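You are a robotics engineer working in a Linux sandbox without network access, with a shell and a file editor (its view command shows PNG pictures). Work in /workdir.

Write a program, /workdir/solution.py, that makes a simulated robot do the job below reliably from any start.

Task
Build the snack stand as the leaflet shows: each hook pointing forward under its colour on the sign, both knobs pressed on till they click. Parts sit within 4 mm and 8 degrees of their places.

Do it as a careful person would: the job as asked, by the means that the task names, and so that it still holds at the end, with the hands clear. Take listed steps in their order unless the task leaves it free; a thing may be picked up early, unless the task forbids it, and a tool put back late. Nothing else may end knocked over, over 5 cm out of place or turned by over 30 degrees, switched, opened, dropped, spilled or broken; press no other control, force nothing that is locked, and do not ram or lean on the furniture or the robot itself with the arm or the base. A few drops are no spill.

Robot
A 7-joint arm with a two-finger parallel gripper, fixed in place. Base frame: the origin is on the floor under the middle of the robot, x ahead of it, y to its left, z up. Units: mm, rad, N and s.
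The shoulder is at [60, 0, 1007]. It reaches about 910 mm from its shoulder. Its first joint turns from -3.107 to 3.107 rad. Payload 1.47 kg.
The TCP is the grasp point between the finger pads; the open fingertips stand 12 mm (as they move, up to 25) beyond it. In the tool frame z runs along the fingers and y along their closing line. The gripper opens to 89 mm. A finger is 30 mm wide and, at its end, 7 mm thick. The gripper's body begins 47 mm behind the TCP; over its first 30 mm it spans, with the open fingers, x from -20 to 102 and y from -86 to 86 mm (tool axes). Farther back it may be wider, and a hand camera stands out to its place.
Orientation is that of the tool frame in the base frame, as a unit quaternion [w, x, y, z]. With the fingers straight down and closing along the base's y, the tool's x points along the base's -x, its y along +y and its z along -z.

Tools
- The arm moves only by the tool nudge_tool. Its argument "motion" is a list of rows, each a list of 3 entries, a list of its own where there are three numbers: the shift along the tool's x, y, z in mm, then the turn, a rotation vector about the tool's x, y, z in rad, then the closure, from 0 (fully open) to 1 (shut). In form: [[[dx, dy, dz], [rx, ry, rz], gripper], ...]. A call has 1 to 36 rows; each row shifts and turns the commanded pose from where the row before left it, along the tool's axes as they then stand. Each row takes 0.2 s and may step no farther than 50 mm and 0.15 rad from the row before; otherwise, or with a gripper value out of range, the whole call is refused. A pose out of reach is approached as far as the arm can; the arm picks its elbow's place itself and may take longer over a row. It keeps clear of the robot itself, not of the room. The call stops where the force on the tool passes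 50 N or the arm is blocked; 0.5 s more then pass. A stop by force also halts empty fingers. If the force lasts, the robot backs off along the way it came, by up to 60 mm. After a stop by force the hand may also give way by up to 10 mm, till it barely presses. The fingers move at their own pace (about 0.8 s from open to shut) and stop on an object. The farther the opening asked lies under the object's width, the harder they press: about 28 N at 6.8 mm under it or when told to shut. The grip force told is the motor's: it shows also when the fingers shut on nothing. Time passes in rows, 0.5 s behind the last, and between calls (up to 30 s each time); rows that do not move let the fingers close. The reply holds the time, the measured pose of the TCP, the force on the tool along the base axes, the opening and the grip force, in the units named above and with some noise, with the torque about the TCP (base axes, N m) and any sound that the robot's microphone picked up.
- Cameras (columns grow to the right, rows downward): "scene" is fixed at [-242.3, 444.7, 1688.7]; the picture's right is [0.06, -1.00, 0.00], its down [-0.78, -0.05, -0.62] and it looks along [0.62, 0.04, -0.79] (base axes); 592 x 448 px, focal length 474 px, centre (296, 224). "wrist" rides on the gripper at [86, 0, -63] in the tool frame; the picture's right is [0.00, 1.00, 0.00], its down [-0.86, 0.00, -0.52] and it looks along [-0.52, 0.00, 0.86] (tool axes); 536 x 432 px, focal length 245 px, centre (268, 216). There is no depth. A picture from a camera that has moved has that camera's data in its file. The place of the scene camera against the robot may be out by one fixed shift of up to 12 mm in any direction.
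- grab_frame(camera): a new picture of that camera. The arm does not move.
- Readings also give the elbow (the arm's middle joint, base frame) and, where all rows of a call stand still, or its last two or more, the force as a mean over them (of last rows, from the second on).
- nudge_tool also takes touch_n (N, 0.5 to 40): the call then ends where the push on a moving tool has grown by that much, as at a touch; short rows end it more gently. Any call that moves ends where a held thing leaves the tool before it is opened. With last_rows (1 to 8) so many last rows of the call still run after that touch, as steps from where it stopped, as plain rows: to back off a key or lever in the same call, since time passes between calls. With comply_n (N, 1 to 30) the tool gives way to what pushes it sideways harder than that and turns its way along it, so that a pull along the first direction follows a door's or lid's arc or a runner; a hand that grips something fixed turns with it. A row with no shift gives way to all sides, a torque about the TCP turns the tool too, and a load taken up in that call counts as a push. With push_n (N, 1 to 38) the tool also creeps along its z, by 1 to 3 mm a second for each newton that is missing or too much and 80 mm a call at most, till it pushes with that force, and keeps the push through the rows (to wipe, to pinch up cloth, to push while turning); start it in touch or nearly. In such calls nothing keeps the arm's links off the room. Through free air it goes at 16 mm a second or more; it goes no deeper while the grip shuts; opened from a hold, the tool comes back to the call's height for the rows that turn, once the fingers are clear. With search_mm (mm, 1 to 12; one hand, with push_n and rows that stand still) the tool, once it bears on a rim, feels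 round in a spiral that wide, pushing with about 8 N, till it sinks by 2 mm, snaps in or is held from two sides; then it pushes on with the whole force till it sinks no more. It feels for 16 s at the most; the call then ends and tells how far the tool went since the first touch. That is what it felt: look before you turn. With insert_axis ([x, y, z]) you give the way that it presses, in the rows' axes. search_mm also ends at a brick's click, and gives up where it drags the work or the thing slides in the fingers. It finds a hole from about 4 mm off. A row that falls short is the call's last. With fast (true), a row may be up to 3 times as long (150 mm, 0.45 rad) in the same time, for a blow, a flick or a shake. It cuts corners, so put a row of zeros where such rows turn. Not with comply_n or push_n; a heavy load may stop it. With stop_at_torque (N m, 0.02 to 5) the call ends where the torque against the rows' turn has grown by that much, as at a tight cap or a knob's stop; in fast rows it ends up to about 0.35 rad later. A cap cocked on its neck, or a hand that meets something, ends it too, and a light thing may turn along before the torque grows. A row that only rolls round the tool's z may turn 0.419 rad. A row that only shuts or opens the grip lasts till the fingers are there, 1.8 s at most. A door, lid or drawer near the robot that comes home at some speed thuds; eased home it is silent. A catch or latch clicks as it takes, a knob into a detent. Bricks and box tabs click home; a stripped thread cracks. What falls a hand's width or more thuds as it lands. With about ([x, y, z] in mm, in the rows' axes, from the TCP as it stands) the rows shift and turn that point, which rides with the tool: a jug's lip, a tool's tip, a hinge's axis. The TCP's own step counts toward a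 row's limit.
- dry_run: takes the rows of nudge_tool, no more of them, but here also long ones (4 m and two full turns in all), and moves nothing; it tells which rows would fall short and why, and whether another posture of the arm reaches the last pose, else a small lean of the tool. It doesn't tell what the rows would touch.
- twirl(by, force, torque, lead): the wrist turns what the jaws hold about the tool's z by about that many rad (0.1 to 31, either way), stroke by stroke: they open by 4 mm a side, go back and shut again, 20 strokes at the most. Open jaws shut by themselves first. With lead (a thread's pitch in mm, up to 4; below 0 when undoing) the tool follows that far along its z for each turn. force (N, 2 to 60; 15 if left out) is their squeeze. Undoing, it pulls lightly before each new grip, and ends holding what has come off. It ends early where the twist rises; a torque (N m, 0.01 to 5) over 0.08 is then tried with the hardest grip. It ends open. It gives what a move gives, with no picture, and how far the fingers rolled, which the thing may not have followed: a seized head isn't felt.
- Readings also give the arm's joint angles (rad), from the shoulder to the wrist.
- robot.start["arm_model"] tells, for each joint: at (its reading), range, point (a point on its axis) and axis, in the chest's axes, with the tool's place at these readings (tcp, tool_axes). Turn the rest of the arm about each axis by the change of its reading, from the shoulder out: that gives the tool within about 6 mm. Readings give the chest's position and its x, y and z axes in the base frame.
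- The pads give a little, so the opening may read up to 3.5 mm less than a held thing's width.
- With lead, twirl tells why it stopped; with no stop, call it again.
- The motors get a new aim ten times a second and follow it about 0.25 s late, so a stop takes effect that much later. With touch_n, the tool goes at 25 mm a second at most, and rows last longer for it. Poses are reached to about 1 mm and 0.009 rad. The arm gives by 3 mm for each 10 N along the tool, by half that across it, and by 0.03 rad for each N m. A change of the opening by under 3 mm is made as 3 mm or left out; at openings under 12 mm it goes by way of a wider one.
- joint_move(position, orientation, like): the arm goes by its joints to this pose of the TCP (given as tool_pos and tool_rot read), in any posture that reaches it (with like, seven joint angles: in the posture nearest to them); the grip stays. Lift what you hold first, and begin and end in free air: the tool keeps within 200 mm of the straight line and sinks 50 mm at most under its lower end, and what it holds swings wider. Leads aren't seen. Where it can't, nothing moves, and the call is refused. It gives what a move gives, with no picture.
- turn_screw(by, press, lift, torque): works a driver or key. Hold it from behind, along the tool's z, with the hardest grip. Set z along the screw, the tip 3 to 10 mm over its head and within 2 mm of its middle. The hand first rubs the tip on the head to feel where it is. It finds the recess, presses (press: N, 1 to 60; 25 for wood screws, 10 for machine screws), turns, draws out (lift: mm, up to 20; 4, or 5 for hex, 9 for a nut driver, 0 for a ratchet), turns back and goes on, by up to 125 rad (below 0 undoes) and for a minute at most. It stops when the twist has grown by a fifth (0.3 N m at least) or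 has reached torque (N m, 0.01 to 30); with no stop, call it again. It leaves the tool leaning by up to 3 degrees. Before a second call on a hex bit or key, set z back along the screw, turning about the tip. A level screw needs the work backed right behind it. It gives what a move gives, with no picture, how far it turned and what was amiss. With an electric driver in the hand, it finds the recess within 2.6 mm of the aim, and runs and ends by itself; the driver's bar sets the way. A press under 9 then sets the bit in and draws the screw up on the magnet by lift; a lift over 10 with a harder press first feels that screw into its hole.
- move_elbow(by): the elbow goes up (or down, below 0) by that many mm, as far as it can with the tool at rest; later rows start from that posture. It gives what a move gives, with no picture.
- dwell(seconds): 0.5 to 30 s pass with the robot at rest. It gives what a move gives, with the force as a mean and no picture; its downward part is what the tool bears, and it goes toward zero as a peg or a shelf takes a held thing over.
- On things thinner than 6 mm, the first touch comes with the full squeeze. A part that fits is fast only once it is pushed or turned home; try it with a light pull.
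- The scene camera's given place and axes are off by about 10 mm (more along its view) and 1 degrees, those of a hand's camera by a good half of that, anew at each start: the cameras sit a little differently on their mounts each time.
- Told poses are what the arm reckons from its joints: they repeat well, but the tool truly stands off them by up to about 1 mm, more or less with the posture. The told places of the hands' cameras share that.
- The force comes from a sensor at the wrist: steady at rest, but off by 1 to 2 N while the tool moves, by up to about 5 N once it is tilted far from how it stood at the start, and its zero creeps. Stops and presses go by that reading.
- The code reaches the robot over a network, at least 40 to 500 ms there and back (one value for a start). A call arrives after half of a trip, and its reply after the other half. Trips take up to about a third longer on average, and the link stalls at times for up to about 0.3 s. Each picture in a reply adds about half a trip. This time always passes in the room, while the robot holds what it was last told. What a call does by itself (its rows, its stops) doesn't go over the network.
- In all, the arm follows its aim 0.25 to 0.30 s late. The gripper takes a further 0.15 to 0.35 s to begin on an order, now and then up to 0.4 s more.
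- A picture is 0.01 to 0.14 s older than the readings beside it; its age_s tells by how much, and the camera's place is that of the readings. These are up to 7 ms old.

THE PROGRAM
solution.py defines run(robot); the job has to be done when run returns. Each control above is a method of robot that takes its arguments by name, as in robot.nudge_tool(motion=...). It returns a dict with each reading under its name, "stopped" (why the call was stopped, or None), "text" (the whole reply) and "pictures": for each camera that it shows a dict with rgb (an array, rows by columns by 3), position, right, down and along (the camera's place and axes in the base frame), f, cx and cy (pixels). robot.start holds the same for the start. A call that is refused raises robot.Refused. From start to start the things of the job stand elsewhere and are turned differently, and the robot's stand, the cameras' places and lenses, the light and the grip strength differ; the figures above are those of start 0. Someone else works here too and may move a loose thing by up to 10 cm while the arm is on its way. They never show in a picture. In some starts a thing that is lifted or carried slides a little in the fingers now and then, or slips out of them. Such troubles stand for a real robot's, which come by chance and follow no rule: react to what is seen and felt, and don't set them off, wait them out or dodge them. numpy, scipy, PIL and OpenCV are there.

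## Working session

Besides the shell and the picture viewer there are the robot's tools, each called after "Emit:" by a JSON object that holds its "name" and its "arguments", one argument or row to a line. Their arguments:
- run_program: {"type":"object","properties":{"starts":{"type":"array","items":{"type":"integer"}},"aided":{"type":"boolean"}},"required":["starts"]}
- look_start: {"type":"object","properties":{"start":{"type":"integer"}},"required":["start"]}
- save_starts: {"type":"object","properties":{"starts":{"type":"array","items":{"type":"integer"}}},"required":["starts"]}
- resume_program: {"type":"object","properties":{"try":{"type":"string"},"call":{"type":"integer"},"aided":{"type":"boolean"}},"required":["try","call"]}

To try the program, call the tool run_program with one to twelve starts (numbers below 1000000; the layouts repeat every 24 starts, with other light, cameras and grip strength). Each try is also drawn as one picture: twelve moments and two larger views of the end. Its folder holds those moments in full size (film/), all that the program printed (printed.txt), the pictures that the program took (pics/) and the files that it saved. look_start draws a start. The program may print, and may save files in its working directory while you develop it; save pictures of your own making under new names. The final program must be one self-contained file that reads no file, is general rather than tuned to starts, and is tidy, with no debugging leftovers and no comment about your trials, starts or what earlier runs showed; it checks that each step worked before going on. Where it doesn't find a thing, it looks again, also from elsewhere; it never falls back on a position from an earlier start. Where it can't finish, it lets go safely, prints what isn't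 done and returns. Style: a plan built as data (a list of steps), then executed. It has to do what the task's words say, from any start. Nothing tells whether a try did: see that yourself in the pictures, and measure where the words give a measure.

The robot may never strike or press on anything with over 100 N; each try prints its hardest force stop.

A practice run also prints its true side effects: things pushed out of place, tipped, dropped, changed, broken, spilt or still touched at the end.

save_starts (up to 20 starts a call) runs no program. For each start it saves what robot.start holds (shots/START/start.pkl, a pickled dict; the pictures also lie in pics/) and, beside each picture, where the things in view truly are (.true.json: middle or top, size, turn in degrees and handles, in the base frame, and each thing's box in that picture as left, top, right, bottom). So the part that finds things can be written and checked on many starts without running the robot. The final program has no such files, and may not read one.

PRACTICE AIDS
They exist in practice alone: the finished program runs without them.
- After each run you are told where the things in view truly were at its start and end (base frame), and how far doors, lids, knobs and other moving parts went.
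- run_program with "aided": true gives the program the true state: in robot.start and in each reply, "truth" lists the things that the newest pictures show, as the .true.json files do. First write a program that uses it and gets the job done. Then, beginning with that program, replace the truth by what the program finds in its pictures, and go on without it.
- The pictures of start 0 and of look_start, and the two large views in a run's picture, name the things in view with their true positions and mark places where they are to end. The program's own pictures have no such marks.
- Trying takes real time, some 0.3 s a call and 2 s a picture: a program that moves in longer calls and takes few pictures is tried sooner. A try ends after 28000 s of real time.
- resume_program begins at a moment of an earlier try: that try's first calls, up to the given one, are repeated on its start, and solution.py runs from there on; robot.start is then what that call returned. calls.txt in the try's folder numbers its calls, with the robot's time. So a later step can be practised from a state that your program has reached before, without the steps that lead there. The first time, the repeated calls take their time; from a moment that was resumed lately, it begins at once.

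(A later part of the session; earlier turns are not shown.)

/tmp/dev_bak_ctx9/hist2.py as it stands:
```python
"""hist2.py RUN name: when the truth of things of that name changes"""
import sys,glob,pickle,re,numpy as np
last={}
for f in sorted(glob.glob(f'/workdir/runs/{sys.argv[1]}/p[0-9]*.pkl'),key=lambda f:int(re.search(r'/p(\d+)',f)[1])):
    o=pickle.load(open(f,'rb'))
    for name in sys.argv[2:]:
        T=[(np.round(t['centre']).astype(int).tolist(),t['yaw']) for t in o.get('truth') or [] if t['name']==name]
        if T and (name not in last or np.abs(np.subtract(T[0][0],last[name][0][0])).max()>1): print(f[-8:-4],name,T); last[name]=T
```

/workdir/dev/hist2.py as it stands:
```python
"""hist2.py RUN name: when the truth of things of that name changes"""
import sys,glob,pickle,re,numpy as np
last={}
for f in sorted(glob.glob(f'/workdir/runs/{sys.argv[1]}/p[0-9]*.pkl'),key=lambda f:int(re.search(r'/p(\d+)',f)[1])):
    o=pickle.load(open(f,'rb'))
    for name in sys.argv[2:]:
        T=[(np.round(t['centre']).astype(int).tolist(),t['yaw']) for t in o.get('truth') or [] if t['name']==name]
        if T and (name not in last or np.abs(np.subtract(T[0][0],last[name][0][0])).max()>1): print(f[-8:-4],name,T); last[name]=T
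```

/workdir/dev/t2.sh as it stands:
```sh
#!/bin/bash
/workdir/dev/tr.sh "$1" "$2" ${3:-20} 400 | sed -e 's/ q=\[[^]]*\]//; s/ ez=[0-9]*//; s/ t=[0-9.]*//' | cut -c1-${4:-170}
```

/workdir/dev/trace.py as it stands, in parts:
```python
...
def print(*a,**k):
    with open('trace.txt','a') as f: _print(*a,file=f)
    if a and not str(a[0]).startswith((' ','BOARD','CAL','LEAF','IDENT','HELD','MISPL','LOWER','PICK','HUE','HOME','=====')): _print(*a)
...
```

```bash
cd /workdir/dev; cat tr.sh; grep -n "" ../runs/023_start21/trace.txt | grep -E "=====|IDENT|PICK|LOWERED|FOLLOW|fit the|HELD|MISPL" | cut -c1-210 | sed -n 1,140p
```

```text
#!/bin/bash
# tr.sh run pattern n : trace lines from the first match of pattern on, compact
grep -v "refit\|picture" /workdir/runs/$1/trace.txt | sed -n "/$2/,\$p" | head -${3:-40} | sed -e 's/ M=\[[^]]*\]//' -e "s/{'touch_n': \([0-9.]*\)}/T\1/" -e 's/, /,/g' -e 's/  */ /g' | cut -c1-${4:-210}
1:===== find the board call 0 cpu 0
55:===== find the parts call 37 cpu 12
75:IDENT rail True [-305.7, -80.4, -0.4] [0, 0, 2214] [0.57, 0.6] | est-true [0.2, 0.6, -0.6] true [-306.0, -81.0, 11.0] yaw -98.0 tilt 0
147:IDENT knob True [118.8, -90.7, 11.5] [-80, -1569, -80] [0.63, 0.7] | est-true [-0.1, 0.7, 0.2] true [105.0, -90.0, 11.0] yaw -49.0 tilt 90
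216:IDENT knob True [170.4, -102.9, 11.6] [-1193, -1219, -1193] [0.67, 0.66] | est-true [0.2, 1.0, 0.3] true [170.0, -90.0, 11.0] yaw -132.0 tilt 90
220:===== secure the knobs call 54 cpu 29
225:===== read the sign call 57 cpu 30
231:IDENT sign True [-294.5, 59.8, -0.6] [0, 0, 1] [0.66, 0.71] | est-true [0.9, 0.1, -0.8] true [-295.0, 60.0, 35.0] yaw -45.0 tilt 0
240:===== fit the left post call 67 cpu 31
247:IDENT post True [229.6, 109.6, -0.4] [-1, 0, 1] [0.59, 0.78] | est-true [0.3, 0.2, -0.2] true [229.0, 109.0, 131.0] yaw -45.0 tilt 0
248:PICK post cost 0.2 (0, 0, 228) spot [0.0, 0.0, 8.0] tilt 0.52 -> 0.52 goal [-125.0, 100.0, 5.5] [0, 0, -1309]
262:HELD post off 14.2 vs grip [-0.49  0.33 -0.47] [  0.28 -37.05   0.15] 0.44/38 | est-true [2.4, -4.6, -0.0] true [-126.0, 50.0, 184.0] yaw -17.0 tilt 0
265:HELD post off 14.7 vs grip [0.54 0.09 0.11] [ 1.45 -0.29  0.85] 0.50/15 | est-true [0.3, 0.4, -0.5] true [-127.0, 105.0, 186.0] yaw -17.0 tilt 2
268:HELD post off 0.1 vs grip [0.52 0.19 0.13] [ 1.81 -0.37  1.08] 0.56/16 | est-true [0.6, -0.0, -0.7] true [-126.0, 101.0, 186.0] yaw -17.0 tilt 1
274:LOWERED left 0.8 of 38 [-124.4, 99.6, 6.3] [3, -1, -1309]
283:IDENT post True [-124.6, 98.7, 5.8] [-3, -4, -1329] [0.63, 0.64] | est-true [0.9, -0.0, 0.0] true [-126.0, 99.0, 137.0] yaw -17.0 tilt 0
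288:===== fit the right post call 103 cpu 35
294:IDENT post True [319.0, 109.1, 0.3] [-3, 2, -4] [0.6, 0.78] | est-true [-0.5, -0.0, 0.5] true [320.0, 110.0, 131.0] yaw -45.0 tilt 0
295:PICK post cost 0.2 (0, 0, 228) spot [0.0, 0.0, 8.0] tilt 0.52 -> 0.52 goal [125.0, 100.0, 5.5] [0, 0, 1440]
309:HELD post off 8.5 vs grip [-4.4   0.54  6.76] [ 1.1  -2.62  0.6 ] 0.64/35 | est-true [0.3, -0.8, -8.2] true [125.0, 51.0, 185.0] yaw -30.0 tilt 0
313:HELD post off 0.4 vs grip [-4.53  0.53  6.84] [ 1.8  -3.15  0.95] 0.60/23 | est-true [0.6, -0.5, -8.5] true [124.0, 100.0, 194.0] yaw -30.0 tilt 0
318:LOWERED left -8.2 of 38 [125.3, 99.9, -2.7] [-4, -2, 1441]
322:HELD post off 2.0 vs grip [-4.5   0.52  6.95] [ 1.12 -8.72  0.55] 0.61/21 | est-true [0.5, -0.5, -9.0] true [125.0, 100.0, 193.0] yaw -30.0 tilt 0
327:LOWERED left -7.9 of 38 [124.5, 101.6, -2.4] [0, -1, 1444]
331:HELD post off 3.5 vs grip [-4.38  0.46  7.15] [  0.33 -18.75   0.11] 0.63/26 | est-true [0.6, -0.7, -8.6] true [125.0, 100.0, 193.0] yaw -30.0 tilt 0
334:HELD post off 0.2 vs grip [-4.47  0.48  7.27] [  0.61 -18.84   0.29] 0.63/25 | est-true [0.2, -0.9, -9.2] true [125.0, 100.0, 194.0] yaw -30.0 tilt 0
339:LOWERED left -8.2 of 38 [125.1, 99.4, -2.7] [4, -2, 1434]
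343:HELD post off 0.6 vs grip [-4.53  0.51  7.35] [  1.88 -19.25   1.04] 0.60/25 | est-true [0.7, -0.4, -9.0] true [124.0, 100.0, 193.0] yaw -30.0 tilt 0
348:LOWERED left -8.1 of 38 [125.4, 99.5, -2.6] [2, 4, 1447]
352:HELD post off 2.5 vs grip [-4.46  0.51  7.51] [  2.55 -26.3    1.43] 0.59/25 | est-true [0.5, -1.1, -9.4] true [124.0, 100.0, 193.0] yaw -30.0 tilt 0
361:LOWERED left -8.2 of 38 [124.4, 99.5, -2.7] [-4, 2, 1436]
365:HELD post off 1.8 vs grip [-4.38  0.52  7.67] [  2.51 -31.57   1.44] 0.60/25 | est-true [0.2, -0.9, -8.8] true [125.0, 101.0, 193.0] yaw -30.0 tilt 0
374:LOWERED left -8.1 of 38 [124.2, 101.4, -2.6] [-2, 5, 1439]
378:HELD post off 4.6 vs grip [-4.3   0.46  7.8 ] [  1.34 -44.41   0.76] 0.57/24 | est-true [0.9, -0.8, -9.3] true [125.0, 100.0, 193.0] yaw -30.0 tilt 0
381:HELD post off 0.9 vs grip [-4.07  0.52  8.01] [  2.09 -47.53   1.22] 0.60/23 | est-true [0.9, -0.8, -9.6] true [124.0, 100.0, 194.0] yaw -30.0 tilt 1
390:LOWERED left -8.3 of 38 [125.7, 99.3, -2.8] [3, -2, 1445]
392:fit the right post: the post does not go in
396:HELD post off 9.6 vs grip [0.73 0.23 0.13] [  1.21 -44.72   0.73] 0.61/19 | est-true [-0.1, 0.2, -0.9] true [318.0, 59.0, 185.0] yaw -45.0 tilt 0
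399:HELD post off 28.8 vs grip [-16.59   0.23  21.17] [ -3.12 -32.55  -1.96] 0.58/21 | est-true [-0.5, -2.0, -27.3] true [318.0, 109.0, 175.0] yaw -45.0 tilt 0
402:HELD post off 2.6 vs grip [-17.15  -0.27  21.13] [ -4.61 -24.11  -2.58] 0.49/20 | est-true [-1.2, -1.6, -27.1] true [320.0, 112.0, 202.0] yaw -45.0 tilt 1
411:LOWERED left -8.6 of 34 [319.6, 108.1, -8.3] [-6, 1, 1169]
417:===== fit the right post call 204 cpu 40
424:IDENT post True [319.1, 109.5, 0.1] [-1, 2, 1177] [0.57, 0.76] | est-true [-0.5, 0.2, 0.3] true [320.0, 110.0, 131.0] yaw -45.0 tilt 0
425:PICK post cost 0.2 (0, 0, 228) spot [0.0, 0.0, 8.0] tilt 0.52 -> 0.52 goal [125.0, 100.0, 5.5] [0, 0, 1440]
439:HELD post off 7.6 vs grip [-4.53  0.36  5.22] [-0.88  6.5  -0.41] 0.61/35 | est-true [0.7, -1.3, -6.9] true [125.0, 50.0, 185.0] yaw -31.0 tilt 0
443:HELD post off 7.4 vs grip [-8.71  0.5  11.06] [0.04 5.41 0.04] 0.58/25 | est-true [0.6, -1.5, -14.1] true [124.0, 100.0, 191.0] yaw -31.0 tilt 0
446:HELD post off 0.5 vs grip [-8.69  0.61 10.97] [1.36 6.25 0.52] 0.57/24 | est-true [0.6, -1.5, -14.4] true [124.0, 102.0, 199.0] yaw -31.0 tilt 0
455:LOWERED left -9.0 of 38 [124.8, 100.4, -3.5] [2, 2, 1437]
459:HELD post off 3.1 vs grip [-8.7   0.52 11.25] [-0.02 -2.31 -0.01] 0.60/25 | est-true [0.2, -1.4, -14.4] true [125.0, 101.0, 199.0] yaw -31.0 tilt 1
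462:HELD post off 0.2 vs grip [-8.55  0.6  11.2 ] [ 0.6  -2.71  0.12] 0.57/25 | est-true [0.4, -1.6, -14.3] true [126.0, 101.0, 199.0] yaw -31.0 tilt 1
469:LOWERED left -9.5 of 38 [124.6, 102.2, -4.0] [0, -1, 1441]
473:HELD post off 8.0 vs grip [-7.96  0.56 11.3 ] [  0.36 -26.04   0.02] 0.60/27 | est-true [1.1, -1.8, -14.5] true [124.0, 100.0, 199.0] yaw -31.0 tilt 1
476:HELD post off 0.6 vs grip [-7.82  0.61 11.28] [  1.63 -27.11   0.83] 0.58/25 | est-true [0.1, -1.5, -13.9] true [125.0, 102.0, 199.0] yaw -31.0 tilt 0
481:LOWERED left -8.9 of 38 [124.8, 98.4, -3.4] [-2, 3, 1438]
485:HELD post off 0.7 vs grip [-7.77  0.66 11.23] [  3.23 -27.8    1.78] 0.59/27 | est-true [0.3, -1.5, -13.5] true [125.0, 100.0, 198.0] yaw -35.0 tilt 0
490:LOWERED left 17.9 of 38 [126.5, 100.8, 23.4] [-1, -1, 1446]
499:IDENT post True [125.0, 99.3, 5.5] [-4, 1, 1402] [0.49, 0.71] | est-true [0.2, 0.2, -0.3] true [125.0, 100.0, 137.0] yaw -35.0 tilt 0
503:===== fit the rail call 270 cpu 45
511:IDENT rail True [-305.5, -80.5, -0.3] [0, 0, 2214] [0.61, 0.59] | est-true [0.4, 0.5, -0.6] true [-306.0, -81.0, 11.0] yaw -98.0 tilt 0
512:PICK rail cost 2.7 (-45, 0, 16) spot [-0.0, 0.0, 16.0] tilt 0.26 -> 0.26 goal [-0.0, 100.0, 165.5] [0, 0, 0]
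524:HELD rail off 5.2 vs grip [-0.06  0.23  0.17] [ 2.17 26.93 -2.39] 0.64/56 | est-true [0.1, 1.1, -3.3] true [-1.0, 51.0, 296.0] yaw -45.0 tilt 0
528:HELD rail off 5.3 vs grip [-0.64  0.08  0.11] [-4.52 55.88 -1.89] 0.75/52 | est-true [-0.0, 0.7, -0.9] true [-1.0, 99.0, 294.0] yaw -45.0 tilt 1
531:HELD rail off 0.2 vs grip [-0.62  0.06  0.14] [-4.3  55.05 -1.41] 0.77/50 | est-true [0.1, 1.3, -1.4] true [-1.0, 99.0, 296.0] yaw -45.0 tilt 1
532:MISPLACED [[-0.2, 0.3], [-0.2, 0.1]]
537:LOWERED left 0.6 of 108 [-0.6, 99.9, 166.1] [3, 1, -1]
546:IDENT rail True [-0.7, 99.5, 165.3] [2, 2, 0] [0.53, 0.61] | est-true [-0.2, 0.8, -1.0] true [-1.0, 99.0, 177.0] yaw -45.0 tilt 0
550:===== fit the left hook call 304 cpu 49
557:IDENT hook True [210.6, 19.3, 45.2] [48, 29, 1] [0.63, 0.52] | est-true [0.6, 1.0, -1.3] true [210.0, -26.0, 29.0] yaw -45.0 tilt 3
563:IDENT hook True [289.8, 19.6, 45.2] [38, 15, 4] [0.54, 0.66] | est-true [0.3, 1.9, -0.7] true [289.0, -27.0, 29.0] yaw -45.0 tilt 3
570:IDENT hook True [370.1, 19.6, 45.6] [45, 11, 2] [0.58, 0.52] | est-true [0.6, 1.3, -0.7] true [369.0, -26.0, 29.0] yaw -45.0 tilt 3
571:PICK hook cost 1.2 (0, 0, -4) spot [0.0, 0.0, 12.0] tilt 0.05 -> 0.00 goal [-78.0, 100.0, 199.5] [0, 0, 0]
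581:fit the left hook: stopped in row 4: the held thing left the tool; the commanded pose is now the measured one
605:IDENT hook False [316.5, 2.0, 1.1] [-88, -3039, -56] [] | est-true [0.4, -16.9, -14.8] true [315.0, -27.0, 29.0] yaw -45.0 tilt 3
647:IDENT hook False [321.4, -0.8, 30.8] [80, 0, -2] [] | est-true [6.5, -17.8, -17.0] true [315.0, -27.0, 29.0] yaw -45.0 tilt 3
668:IDENT hook False [297.6, -187.2, 21.4] [63, 62, 1564] [] | est-true [26.6, -160.5, -26.4] true [315.0, -27.0, 29.0] yaw -45.0 tilt 3
688:IDENT hook False [325.1, -246.2, 0.6] [-875, -1624, 1624] [] | est-true [22.7, -211.0, 16.6] true [315.0, -27.0, 29.0] yaw -45.0 tilt 3
734:IDENT hook False [224.7, -186.5, 21.5] [63, 62, 1562] [] | est-true [-20.8, -159.9, -26.3] true [289.0, -27.0, 29.0] yaw -45.0 tilt 3
755:IDENT hook False [-97.4, -181.9, 1.8] [-1, -1571, -1] [] | est-true [-292.0, -200.9, -27.5] true [210.0, -26.0, 29.0] yaw -45.0 tilt 3
775:IDENT hook False [-168.7, -186.2, 21.6] [63, -62, -1558] [] | est-true [-422.1, -160.4, -26.3] true [210.0, -26.0, 29.0] yaw -45.0 tilt 3
817:IDENT hook False [-399.7, 159.4, 65.4] [483, -535, -1614] [] | est-true [-636.4, 188.6, -3.0] true [210.0, -26.0, 29.0] yaw -45.0 tilt 3
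841:IDENT hook False [-273.0, 159.4, 30.8] [63, 63, 1574] [] | est-true [-438.6, 185.9, -17.0] true [210.0, -26.0, 29.0] yaw -45.0 tilt 3
863:IDENT hook False [-382.4, 160.4, 25.3] [2040, 1857, 461] [] | est-true [-638.8, 191.0, -11.4] true [210.0, -26.0, 29.0] yaw -45.0 tilt 3
864:fit the left hook: a hook is not found
927:IDENT hook False [-329.2, 190.7, 9.9] [-738, 1378, -781] [] | est-true [-555.9, 191.8, 17.3] true [210.0, -26.0, 29.0] yaw -45.0 tilt 3
952:IDENT hook False [322.2, -177.4, -7.9] [2103, 2238, 112] [] | est-true [-13.7, -153.3, -26.8] true [289.0, -27.0, 29.0] yaw -45.0 tilt 3
974:IDENT hook False [272.6, -199.3, 0.7] [-1196, 1229, -1229] [] | est-true [-31.8, -171.9, 16.7] true [289.0, -27.0, 29.0] yaw -45.0 tilt 3
1014:IDENT hook False [225.5, -187.3, 21.5] [63, 62, 1559] [] | est-true [-20.1, -160.8, -26.4] true [289.0, -27.0, 29.0] yaw -45.0 tilt 3
1035:IDENT hook False [-179.3, -184.4, 2.1] [9, -1571, 9] [] | est-true [-373.3, -203.2, -27.1] true [210.0, -26.0, 29.0] yaw -45.0 tilt 3
1056:IDENT hook False [-381.5, 162.3, 0.9] [2232, 2104, 105] [] | est-true [-637.5, 191.3, -18.0] true [210.0, -26.0, 29.0] yaw -45.0 tilt 3
1101:IDENT hook False [314.3, 6.6, 0.9] [14, -3137, -156] [] | est-true [-0.2, -13.0, -18.0] true [315.0, -27.0, 29.0] yaw -45.0 tilt 3
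1122:IDENT hook False [-336.2, 159.2, 59.5] [482, -429, -1583] [] | est-true [-575.4, 188.7, -7.0] true [210.0, -26.0, 29.0] yaw -45.0 tilt 3
1146:IDENT hook False [-158.2, 192.1, 12.5] [-756, -1401, 656] [] | est-true [-354.3, 189.5, 18.7] true [210.0, -26.0, 29.0] yaw -45.0 tilt 3
1147:fit the left hook: a hook is not found
1152:not done: fit the left hook, fit the middle hook, fit the right hook, check the hooks, fit the sign, fit the left knob, press the left knob on, fit the right knob, press the right knob on, check the stand
```

```bash
cd /workdir/dev; for s in 7 13 15 16; do echo "#### $s"; grep -v "refit\|picture" ../runs/023_start$s/trace.txt | grep -B7 -A9 "left the tool; the commanded pose is now the measured one$" | grep -v "^--" | sed -e 's/ M=\[[^]]*\]//; s/ q=\[[^]]*\]//; s/ ez=[0-9]*//' | grep -E "PICK|IDENT|left the tool" | cut -c1-200; done
```

```text
#### 7
  #62 nudge21  t=165.0 p=[243.1, 368.6, 832.1] F=[-0.4, 0.2, 0.2] o=0.0/23.0 stopped in row 15: the held thing left the tool; the commanded pose is now the measured one
secure the knobs: stopped in row 15: the held thing left the tool; the commanded pose is now the measured one
IDENT knob True [-126.3, -87.0, 11.0] [1779, -707, 1779] [0.52, 0.5] | est-true [0.7, 0.8, -2.0] true [-117.0, -97.0, 13.0] yaw 1.0 tilt 90
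#### 13
  #319 nudge24  t=590.5 p=[333.9, 479.9, 1059.5] F=[-1.7, -0.1, 1.0] o=0.0/22.3 heard: thud, thud stopped in row 8: the held thing left the tool; the commanded pose is now the measured one
fit the left knob: stopped in row 8: the held thing left the tool; the commanded pose is now the measured one
IDENT knob False [-36.3, -91.1, 24.7] [-1600, -1925, -761] [] | est-true [-206.1, 47.5, 1.9] true [169.0, -129.0, 13.0] yaw 128.0 tilt 90
#### 15
  #141 nudge14  t=308.3 p=[386.3, 407.0, 1010.7] F=[0.7, 0.3, -0.3] o=0.0/22.8 heard: thud stopped in row 11: the held thing left the tool; the commanded pose is now the measured one
fit the rail: stopped in row 11: the held thing left the tool; the commanded pose is now the measured one
  #334 nudge13 {'touch_n': 12} t=713.8 p=[194.8, 647.1, 868.1] F=[0.1, 0.3, -0.5] o=0.0/21.1 stopped in row 13: the held thing left the tool; the commanded pose is now the measured one
fit the sign: stopped in row 13: the held thing left the tool; the commanded pose is now the measured one
IDENT sign True [-295.2, 59.3, -0.1] [0, 0, -2] [0.67, 0.6] | est-true [-0.7, -0.0, -0.2] true [-294.0, 59.0, 35.0] yaw -45.0 tilt 0
#### 16
  #325 nudge33  t=681.7 p=[281.3, 433.1, 1034.0] F=[-0.7, -0.1, -0.2] o=0.0/22.6 heard: thud stopped in row 28: the held thing left the tool; the commanded pose is now the measured one
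fit the left knob: stopped in row 28: the held thing left the tool; the commanded pose is now the measured one
IDENT knob True [-209.6, -112.4, 8.2] [1611, -620, 1862] [0.64, 0.64] | est-true [-0.1, -0.1, -0.9] true [-200.0, -122.0, 11.0] yaw -21.0 tilt 81
PICK knob cost 3.2 (0, 0, 18.5) spot [7.0, 0.0, 15.0] tilt 0.04 -> 1.44 goal [-125.0, 100.0, 257.5] [0, 0, 524]
  #350 nudge10 {'touch_n': 12} t=739.4 p=[130.3, 443.8, 813.6] F=[-0.5, 0.1, 0.1] o=0.0/23.5 stopped in row 8: the held thing left the tool; the commanded pose is now the measured one
fit the left knob: stopped in row 8: the held thing left the tool; the commanded pose is now the measured one
IDENT knob True [-207.9, -106.4, 11.3] [670, 1465, -670] [0.74, 0.62] | est-true [0.1, 0.0, -1.0] true [-199.0, -117.0, 12.0] yaw -5.0 tilt 90
  #407 nudge11  t=869.3 p=[342.7, 348.6, 974.3] F=[-0.4, 0.4, -0.3] o=0.0/22.7 heard: thud stopped in row 7: the held thing left the tool; the commanded pose is now the measured one
fit the right knob: stopped in row 7: the held thing left the tool; the commanded pose is now the measured one
```

```bash
cd /workdir/dev; ./tr.sh 023_start20 "===== fit the right knob" 60 230
```

```text
===== fit the right knob call 374 cpu 67
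 #375 nudge1 t=822.0 p=[385.0,354.6,1108.3] F=[-0.6,1.6,-1.0] o=88.8/0.0 q=[0.4,-0.4,0.4,2.1,0.2,0.9,-0.1] ez=1299
 #376 joint0 t=823.6 p=[384.9,354.4,1108.3] F=[-0.6,1.7,-0.8] o=88.8/0.1 q=[0.7,-0.3,0.1,2.1,0.0,0.9,0.0] ez=1301
 #377 nudge14 t=827.4 p=[468.4,214.4,861.7] F=[-0.1,0.2,-0.1] o=88.8/0.0 q=[0.5,0.1,0.0,2.2,-0.0,0.8,1.0] ez=1292
 #378 nudge1 t=828.7 p=[476.8,223.0,861.2] F=[-0.4,0.2,-0.5] o=88.8/0.0 q=[0.5,0.1,0.0,2.2,-0.0,0.8,1.0] ez=1289
 #379 nudge1 t=829.8 p=[477.5,222.3,832.5] F=[-0.2,0.2,-0.5] o=88.8/0.0 q=[0.5,0.2,0.0,2.2,-0.0,0.7,1.0] ez=1283
 #381 nudge21 t=835.6 p=[485.2,214.8,831.7] F=[-0.1,0.3,-0.5] o=88.8/0.1 q=[0.2,0.2,0.3,2.2,-0.1,0.7,-1.0] ez=1281
IDENT knob True [158.4,-96.3,12.2] [-1422,-1056,-1422] [0.7,0.69] | est-true [0.9,-3.0,-0.4] true [162.0,-80.0,13.0] yaw 119.0 tilt 90
PICK knob cost 2.5 (0,0,18.5) spot [-7.0,0.0,15.0] tilt 0.00 -> 1.57 goal [125.0,100.0,257.5] [0,0,-1702]
 #383 nudge1 t=838.6 p=[485.2,214.8,831.7] F=[-0.3,0.5,-0.4] o=50.8/0.0 q=[0.2,0.2,0.3,2.2,-0.1,0.7,-1.0] ez=1281
 #384 nudge10 t=841.6 p=[494.2,229.0,821.1] F=[-0.2,0.5,-0.4] o=50.8/0.2 q=[0.4,0.3,0.1,2.1,-0.1,0.7,0.0] ez=1274
 #386 nudge1 t=843.5 p=[494.0,229.0,821.1] F=[-0.2,0.3,-0.3] o=50.8/0.1 q=[0.4,0.3,0.1,2.1,-0.1,0.7,0.0] ez=1274
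 #387 nudge12 T4 t=846.8 p=[493.6,230.0,775.4] F=[-0.3,0.5,-0.3] o=50.8/0.1 q=[0.4,0.4,0.1,2.2,-0.1,0.6,0.1] ez=1260
 #388 nudge1 t=848.5 p=[493.6,229.9,775.3] F=[-0.2,0.4,-0.2] o=22.4/28.2 q=[0.4,0.4,0.1,2.2,-0.1,0.6,0.1] ez=1260
 #389 nudge10 T12 t=851.5 p=[493.2,229.3,822.5] F=[-0.1,0.6,-0.5] o=22.4/27.5 q=[0.4,0.3,0.1,2.2,-0.1,0.7,0.0] ez=1275
 #390 nudge16 t=855.9 p=[505.6,301.6,1057.2] F=[-2.5,4.1,-1.8] o=22.4/27.6 q=[0.4,-0.2,0.2,2.5,3.0,0.7,-3.0] ez=1304
 #391 nudge2 t=857.2 p=[538.8,334.9,1057.7] F=[-2.2,4.3,-1.2] o=22.4/28.0 q=[0.4,-0.1,0.2,2.4,3.0,0.7,-3.1] ez=1303
HELD knob off 1.6 vs grip [-0.95 1.09 -0.25] [-1.23 -4.24 -0.51] 0.70/63 | est-true [1.1,-3.1,-1.9] true [124.0,52.0,299.0] yaw -154.0 tilt 0
 #393 nudge6 T5 t=862.5 p=[574.9,372.2,1058.1] F=[-2.1,4.1,-1.1] o=22.4/28.1 q=[-1.1,-0.5,1.7,2.2,3.0,0.7,-2.6] ez=1262
HELD knob off 1.0 vs grip [-0.23 1.27 -0.72] [5.57 2.5 2.33] 0.67/74 | est-true [1.1,-3.2,-1.6] true [124.0,103.0,300.0] yaw -154.0 tilt 0
MISPLACED [[-0.3,-0.7]]
 #395 nudge3 T4 t=864.9 p=[573.6,371.8,1048.0] F=[-2.1,4.2,-1.0] o=22.4/27.9 q=[-1.2,-0.5,1.7,2.2,3.0,0.8,-2.6] ez=1259
 #396 nudge6 T4 t=867.1 p=[573.9,371.8,1039.7] F=[-2.1,4.2,-0.9] o=22.4/27.9 q=[-1.2,-0.6,1.7,2.2,3.1,0.8,-2.5] ez=1250
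 #397 nudge1 T4 t=868.3 p=[573.9,371.8,1039.8] F=[-2.2,4.1,-1.0] o=22.4/27.7 q=[-1.2,-0.6,1.7,2.2,3.1,0.8,-2.5] ez=1248
 #398 nudge11 T4 t=870.9 p=[574.7,371.8,1033.3] F=[-2.2,4.2,-0.7] o=22.4/28.2 q=[-1.1,-1.0,1.6,2.2,3.1,0.8,-2.1] ez=1158 stopped in row 9: TOUCH
LOWERED left 1.8 of 16 [125.1,99.8,259.3] [10,9,-1702]
 #399 nudge1 t=872.6 p=[574.8,371.8,1033.4] F=[-2.3,4.1,-0.9] o=50.4/0.0 q=[-1.1,-1.0,1.6,2.2,3.1,0.8,-2.1] ez=1158
 #400 nudge4 t=873.9 p=[562.9,363.3,1033.1] F=[-2.0,4.1,-0.9] o=50.4/0.1 q=[-1.1,-1.0,1.6,2.3,3.1,0.8,-2.1] ez=1160 out of reach,approached as far as the arm can: row 2 (row 2: the arm would meet the robot's body; short by 8.0 mm 
fit the right knob: the arm fell short
HOME twist 3.1
 #401 nudge3 T5 t=876.5 p=[563.0,363.5,1063.5] F=[-2.0,4.0,-0.9] o=50.4/0.1 q=[-1.1,-1.3,1.5,2.3,3.0,0.8,-1.8] ez=1100
 #402 nudge12 t=880.5 p=[385.5,355.5,1109.5] F=[-0.6,1.3,-1.0] o=50.4/0.1 q=[-1.1,-1.5,0.8,2.0,1.5,1.9,-0.8] ez=1077
 #403 joint0 t=884.0 p=[384.8,355.3,1105.9] F=[-0.8,1.7,-1.0] o=50.4/0.1 q=[0.4,-0.4,0.4,2.1,0.2,0.9,-0.1] ez=1299
===== fit the right knob call 404 cpu 69
 #405 nudge1 t=886.8 p=[384.7,355.3,1106.7] F=[-0.7,1.8,-1.1] o=88.4/0.1 q=[0.4,-0.4,0.4,2.1,0.2,0.9,-0.1] ez=1299
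 #406 joint0 t=888.4 p=[384.8,355.0,1106.1] F=[-0.7,1.7,-1.0] o=88.4/0.0 q=[0.7,-0.3,0.1,2.1,0.0,0.9,0.0] ez=1301
 #407 nudge7 t=890.7 p=[565.6,360.8,1084.9] F=[-0.6,1.2,-0.4] o=88.4/0.1 q=[0.6,0.3,0.0,1.5,-0.0,1.1,-0.0] ez=1276
 #409 nudge4 t=893.2 p=[509.0,320.1,1062.3] F=[-1.1,1.9,-0.9] o=88.4/0.0 q=[0.6,-0.2,0.0,2.2,0.0,0.5,-0.0] ez=1305
IDENT knob True [124.3,100.1,259.3] [3,-5,-1731] [0.61,0.74] | est-true [1.3,-2.4,-1.3] true [123.0,103.0,275.0] yaw -154.0 tilt 0
HOME twist 0.0
 #411 nudge5 t=896.0 p=[384.4,355.2,1107.2] F=[-1.0,1.9,-1.2] o=88.4/0.0 q=[0.7,-0.3,0.1,2.1,0.0,0.9,0.0] ez=1301
===== press the right knob on call 412 cpu 70
 #413 nudge1 t=899.3 p=[384.6,355.3,1106.9] F=[-0.7,1.6,-1.1] o=0.0/20.0 q=[0.7,-0.3,0.1,2.1,0.0,0.9,0.0] ez=1301
 #414 nudge11 t=902.6 p=[578.0,373.4,1066.3] F=[-2.1,4.3,-1.1] o=0.0/20.6 q=[0.9,0.4,-0.4,2.2,-0.2,-1.1,0.3] ez=1255
 #415 nudge1 T6 t=903.8 p=[578.4,373.0,1066.3] F=[-1.9,4.1,-1.0] o=0.0/20.8 q=[0.9,0.4,-0.4,2.2,-0.2,-1.1,0.3] ez=1255
 #416 nudge1 T6 t=904.9 p=[577.5,372.4,1067.3] F=[-2.0,4.1,-1.1] o=0.0/20.7 q=[0.9,0.4,-0.4,2.3,-0.2,-1.1,0.3] ez=1257
 #417 nudge15 T3 t=908.8 p=[578.0,372.1,1052.1] F=[-2.1,4.2,-0.6] o=0.0/22.2 q=[0.9,0.5,-0.4,2.2,-0.2,-1.1,0.3] ez=1249 stopped in row 15: TOUCH
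 #418 nudge12 {'push_n': 14,'insert_axis': [-0.9995887945695121,0.0020489935419031446,0.02860145794419642]} t=912.1 p=[578.0,372.5,1051.1] F=[-2.0,4.2,13.9] o=0.0/22.1 q=[0.9,0.5,-0.4,2.2,-0.2,-1.1,0.3] ez=1244
 #419 nudge12 {'push_n': 22,'insert_axis': [-0.9999976021207242,0.00124614741838762,0.0018007968827974878]} t=915.5 p=[578.4,372.1,1049.8] F=[-2.2,4.0,22.4] o=0.0/22.0 q=[0.9,0.5,-0.4,2.2,-0.2,-1.2,0.3] ez=1241 heard: snap
 #420 nudge12 {'push_n': 1,'insert_axis': [-0.9999147283947264,0.0034862339827869803,-0.012584995507228297]} t=918.8 p=[578.4,372.6,1050.6] F=[-1.9,4.0,1.4] o=0.0/22.2 q=[0.9,0.5,-0.4,2.2,-0.2,-1.1,0.3] ez=1248
 #421 nudge5 t=920.7 p=[578.3,372.5,1070.0] F=[-2.1,4.1,-1.2] o=0.0/20.2 q=[0.9,0.4,-0.4,2.2,-0.2,-1.1,0.3] ez=1258
HOME twist 0.4
 #422 joint0 t=922.3 p=[578.7,372.1,1069.9] F=[-2.0,4.2,-1.2] o=0.0/20.6 q=[0.7,0.4,-0.1,2.3,-0.2,-1.0,0.1] ez=1261
 #423 nudge11 t=925.4 p=[384.2,355.5,1109.5] F=[-0.4,2.0,-1.0] o=0.0/20.4 q=[0.9,-0.3,-0.0,2.1,-0.1,0.9,0.1] ez=1301
===== check the stand call 424 cpu 71
 #425 nudge5 t=929.4 p=[331.2,288.0,1120.4] F=[-1.4,2.9,-1.2] o=0.0/20.1 q=[0.9,-0.9,-0.1,2.7,-0.1,0.4,0.1] ez=1231
 #427 nudge4 t=933.0 p=[394.7,354.6,1096.3] F=[-0.9,2.1,-1.2] o=0.0/20.4 q=[0.9,-0.4,-0.1,2.3,-0.1,0.6,0.0] ez=1298
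HOME twist 0.1
 #429 nudge2 t=937.1 p=[385.0,356.5,1106.6] F=[-0.7,1.7,-0.9] o=0.0/20.9 q=[0.9,-0.3,-0.0,2.1,-0.1,0.9,0.1] ez=1301
the stand is built
```

```bash
cd /workdir/runs; python3 - <<'E'
import glob,re
for d in sorted(glob.glob('019_*')+glob.glob('020_*')+glob.glob('021_*')+glob.glob('022_*')+glob.glob('023_*')):
    try: L=open(d+'/trace.txt').read().splitlines()
    except: continue
    out=[];step='';q=None;minez=9999
    for l in L:
        if l.startswith('====='): step=l[6:].split(' call')[0]
        m=re.search(r'q=\[([^]]*)\] ez=(\d+)',l)
        if m: q=[float(x) for x in m.group(1).split(',')]; minez=min(minez,int(m.group(2)))
        if (l.startswith('LOWERED') or 'push_n' in l and "14" in l.split('insert')[0][-8:]) and (abs(q[4])>1.6 or abs(q[2])>1.0): out.append((step[4:],q[2],q[4],q[6]))
        if 'fell short' in l: out.append('SHORT '+step)
    print(d,minez,out)
E
grep -h "LOWERED" 023_*/trace.txt | awk '{print $3, $5}' | sort -k2,2n -k1,1n | awk '{a[$2]=a[$2]" "$1} END{for(k in a) print k":"a[k]}' | sort -n
```

```text
019_start1 1142 [('the left knob', 1.8, 2.9, -2.5), ('the right knob', -1.6, -2.9, 1.9)]
019_start12 1064 [('the left knob', -1.4, 0.4, -1.5), ('the right knob', -0.1, 2.0, -2.5)]
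019_start14 1200 []
019_start17 1164 []
019_start18 1130 []
019_start2 1052 [('s the left knob on', -1.5, -0.1, -1.3)]
019_start22 1099 [('the left post', 0.1, -2.1, 2.5), ('the left post', 0.1, -2.1, 2.5), ('the left post', 0.1, -2.1, 2.5), ('the left post', 0.1, -2.1, 2.5), ('the left post', 0.1, -2.1, 2.5), ('the left post', 0.1, -2.1, 2.5), ('the left post', 0.2, -2.1, 2.5)]
019_start23 1138 [('the left knob', 0.2, -2.0, 2.5), ('s the right knob on', 0.4, -2.0, 2.5)]
019_start4 1141 [('the left knob', 1.8, 3.0, -2.6)]
019_start5 1204 []
019_start6 1112 []
019_start7 1186 []
020_start10 1171 []
020_start14 1131 [('the right knob', -1.7, -3.1, 2.2)]
020_start17 1162 []
020_start22 1068 []
020_start5 1122 []
020_start7 1105 []
020_start8 1180 [('s the right knob on', 1.8, 0.0, 0.7)]
020_start9 1038 [('the right knob', 0.1, -3.0, 3.1), ('s the right knob on', 2.1, -0.1, 0.6)]
021_start10 1094 []
021_start11 1123 []
021_start13 1192 []
021_start15 1084 []
021_start19 1110 []
021_start2 1113 []
021_start7 1146 []
021_start8 1181 []
022_start11 1119 [('the left post', 0.8, -2.8, 2.3)]
022_start13 1108 []
022_start15 1090 []
022_start16 1148 []
022_start2 954 [('the rail', -1.8, -0.2, -0.1)]
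022_start20 1104 []
023_start10 1094 [('the right knob', -2.1, 0.0, -0.7)]
023_start11 1089 [('the right knob', 1.8, 3.0, -2.5)]
023_start13 1117 []
023_start15 1081 []
023_start16 1127 [('s the left knob on', 2.1, 0.0, 0.6)]
023_start20 1077 [('the right knob', 1.6, 3.1, -2.1), 'SHORT fit the right knob']
023_start21 1065 []
023_start7 1126 []
0: 0.6
16: 1.7 1.8 2.0 2.6 2.7 3.1 3.4 3.4 3.8 3.8 3.8
18: 2.8 3.6 4.4
22: -1.4 -0.2 -0.1 0.0 0.1 0.3 2.2
24: -2.0 -1.4 -1.3 -1.0 -0.9 -0.2 -0.2 -0.2 -0.1 0.3 0.6
26: -0.8 0.6 0.8 1.1 2.0 19.2
34: -8.6
38: -9.5 -9.0 -8.9 -8.3 -8.2 -8.2 -8.2 -8.1 -8.1 -7.9 -2.2 -1.4 -0.8 -0.1 0.5 0.5 0.8 0.8 1.1 1.1 1.1 1.3 1.6 2.0 3.9 17.9
86: -2.1 -1.4 -0.8 -0.5 -0.2
88: -1.6 0.3
108: 0.6 0.6 0.9 1.2 1.4 1.6
110: 1.1 1.2
```

```bash
cd /workdir/dev; python3 hist2.py 023_start15 knob 2>&1 | head -20; ./tr.sh 023_start15 "===== fit the left knob" 34 200 | grep -v nudge; for s in 7 10 11 13 15 16 20 21; do grep -h "^CAL" ../runs/023_start$s/trace.txt | tail -1; grep -h "FOLLOW" ../runs/023_start$s/trace.txt; done
```

```text
===== fit the left knob call 386 cpu 79
IDENT knob True [-114.2,-120.8,11.0] [-524,-1506,-524] [0.45,0.55] | est-true [-0.5,-0.4,-1.1] true [-125.0,-112.0,12.0] yaw 6.0 tilt 90
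PICK knob cost 2.7 (0,0,18.5) spot [-7.0,0.0,15.0] tilt 0.00 -> 1.57 goal [-125.0,100.0,257.5] [0,0,-1309]
IDENT knob True [-168.0,-82.9,11.0] [-336,-1561,-537] [0.42,0.47,0.65,0.47] | est-true [-0.7,0.1,-1.1] true [-179.0,-76.0,12.0] yaw 12.0 tilt 90
fit the left knob: the knob is not where it was
HOME twist 0.2
===== fit the left knob call 404 cpu 90
IDENT knob True [-168.1,-83.1,10.9] [-348,-1559,-548] [0.42,0.62] | est-true [-0.7,0.1,-1.3] true [-179.0,-76.0,12.0] yaw 12.0 tilt 90
PICK knob cost 3.6 (0,0,18.5) spot [11.0,-0.0,20.0] tilt 0.67 -> 0.92 goal [-125.0,100.0,257.5] [0,0,654]
 #411 joint0 t=882.2 p=[214.3,430.0,833.8] F=[-0.3,0.0,-0.5] o=34.5/0.0 q=[1.2,0.2,0.0,2.3,-0.0,0.7,-1.0] ez=1289
HELD knob off 1.8 vs grip [-0.27 -0.05 0.36] [14.66 36.82 0.19] 0.68/57 | est-true [-0.8,-0.5,-0.1] true [-124.0,49.0,299.0] yaw 176.0 tilt 0
 #420 joint0 t=902.1 p=[316.3,489.9,1055.3] F=[1.9,1.2,-1.5] o=22.8/27.3 q=[1.4,0.2,0.0,1.8,-1.0,1.3,1.9] ez=1287
HELD knob off 0.7 vs grip [-0.27 -0.28 0.33] [ 0.08 28.1 -3.04] 0.59/28 | est-true [0.2,-0.3,-0.3] true [-125.0,100.0,298.0] yaw 176.0 tilt 2
CAL [393.49 364.37 748.06] yaw -0.7851 mount [-3.35 -2.44  4.84] [ 1.39 -3.05 14.39] support 0.60
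CAL [428.33 398.55 748.27] yaw -0.7854 mount [ 0.19  1.1  -3.72] [ -4.91 -14.15  -6.78] support 0.58
CAL [427.28 400.16 748.94] yaw -0.7841 mount [-3.19 -3.37 -4.7 ] [ 3.59 -7.84  2.69] support 0.65
CAL [427.2  400.69 748.09] yaw -0.7846 mount [-3.26 -4.02  8.36] [10.78  3.19  5.04] support 0.63
CAL [392.17 364.75 748.86] yaw -0.7857 mount [ 3.54 -4.16  2.87] [-7.    8.31  4.94] support 0.59
CAL [357.36 399.25 748.66] yaw -0.7848 mount [-2.01  3.36 -0.57] [ 6.12 -4.17 -3.28] support 0.69
CAL [426.59 396.83 748.44] yaw -0.7877 mount [-3.74 -2.54  1.87] [-1.49  2.74 -1.99] support 0.64
CAL [428.51 399.82 748.72] yaw -0.7859 mount [ -3.38   6.66 -16.46] [10.07  4.73  1.06] support 0.67
```

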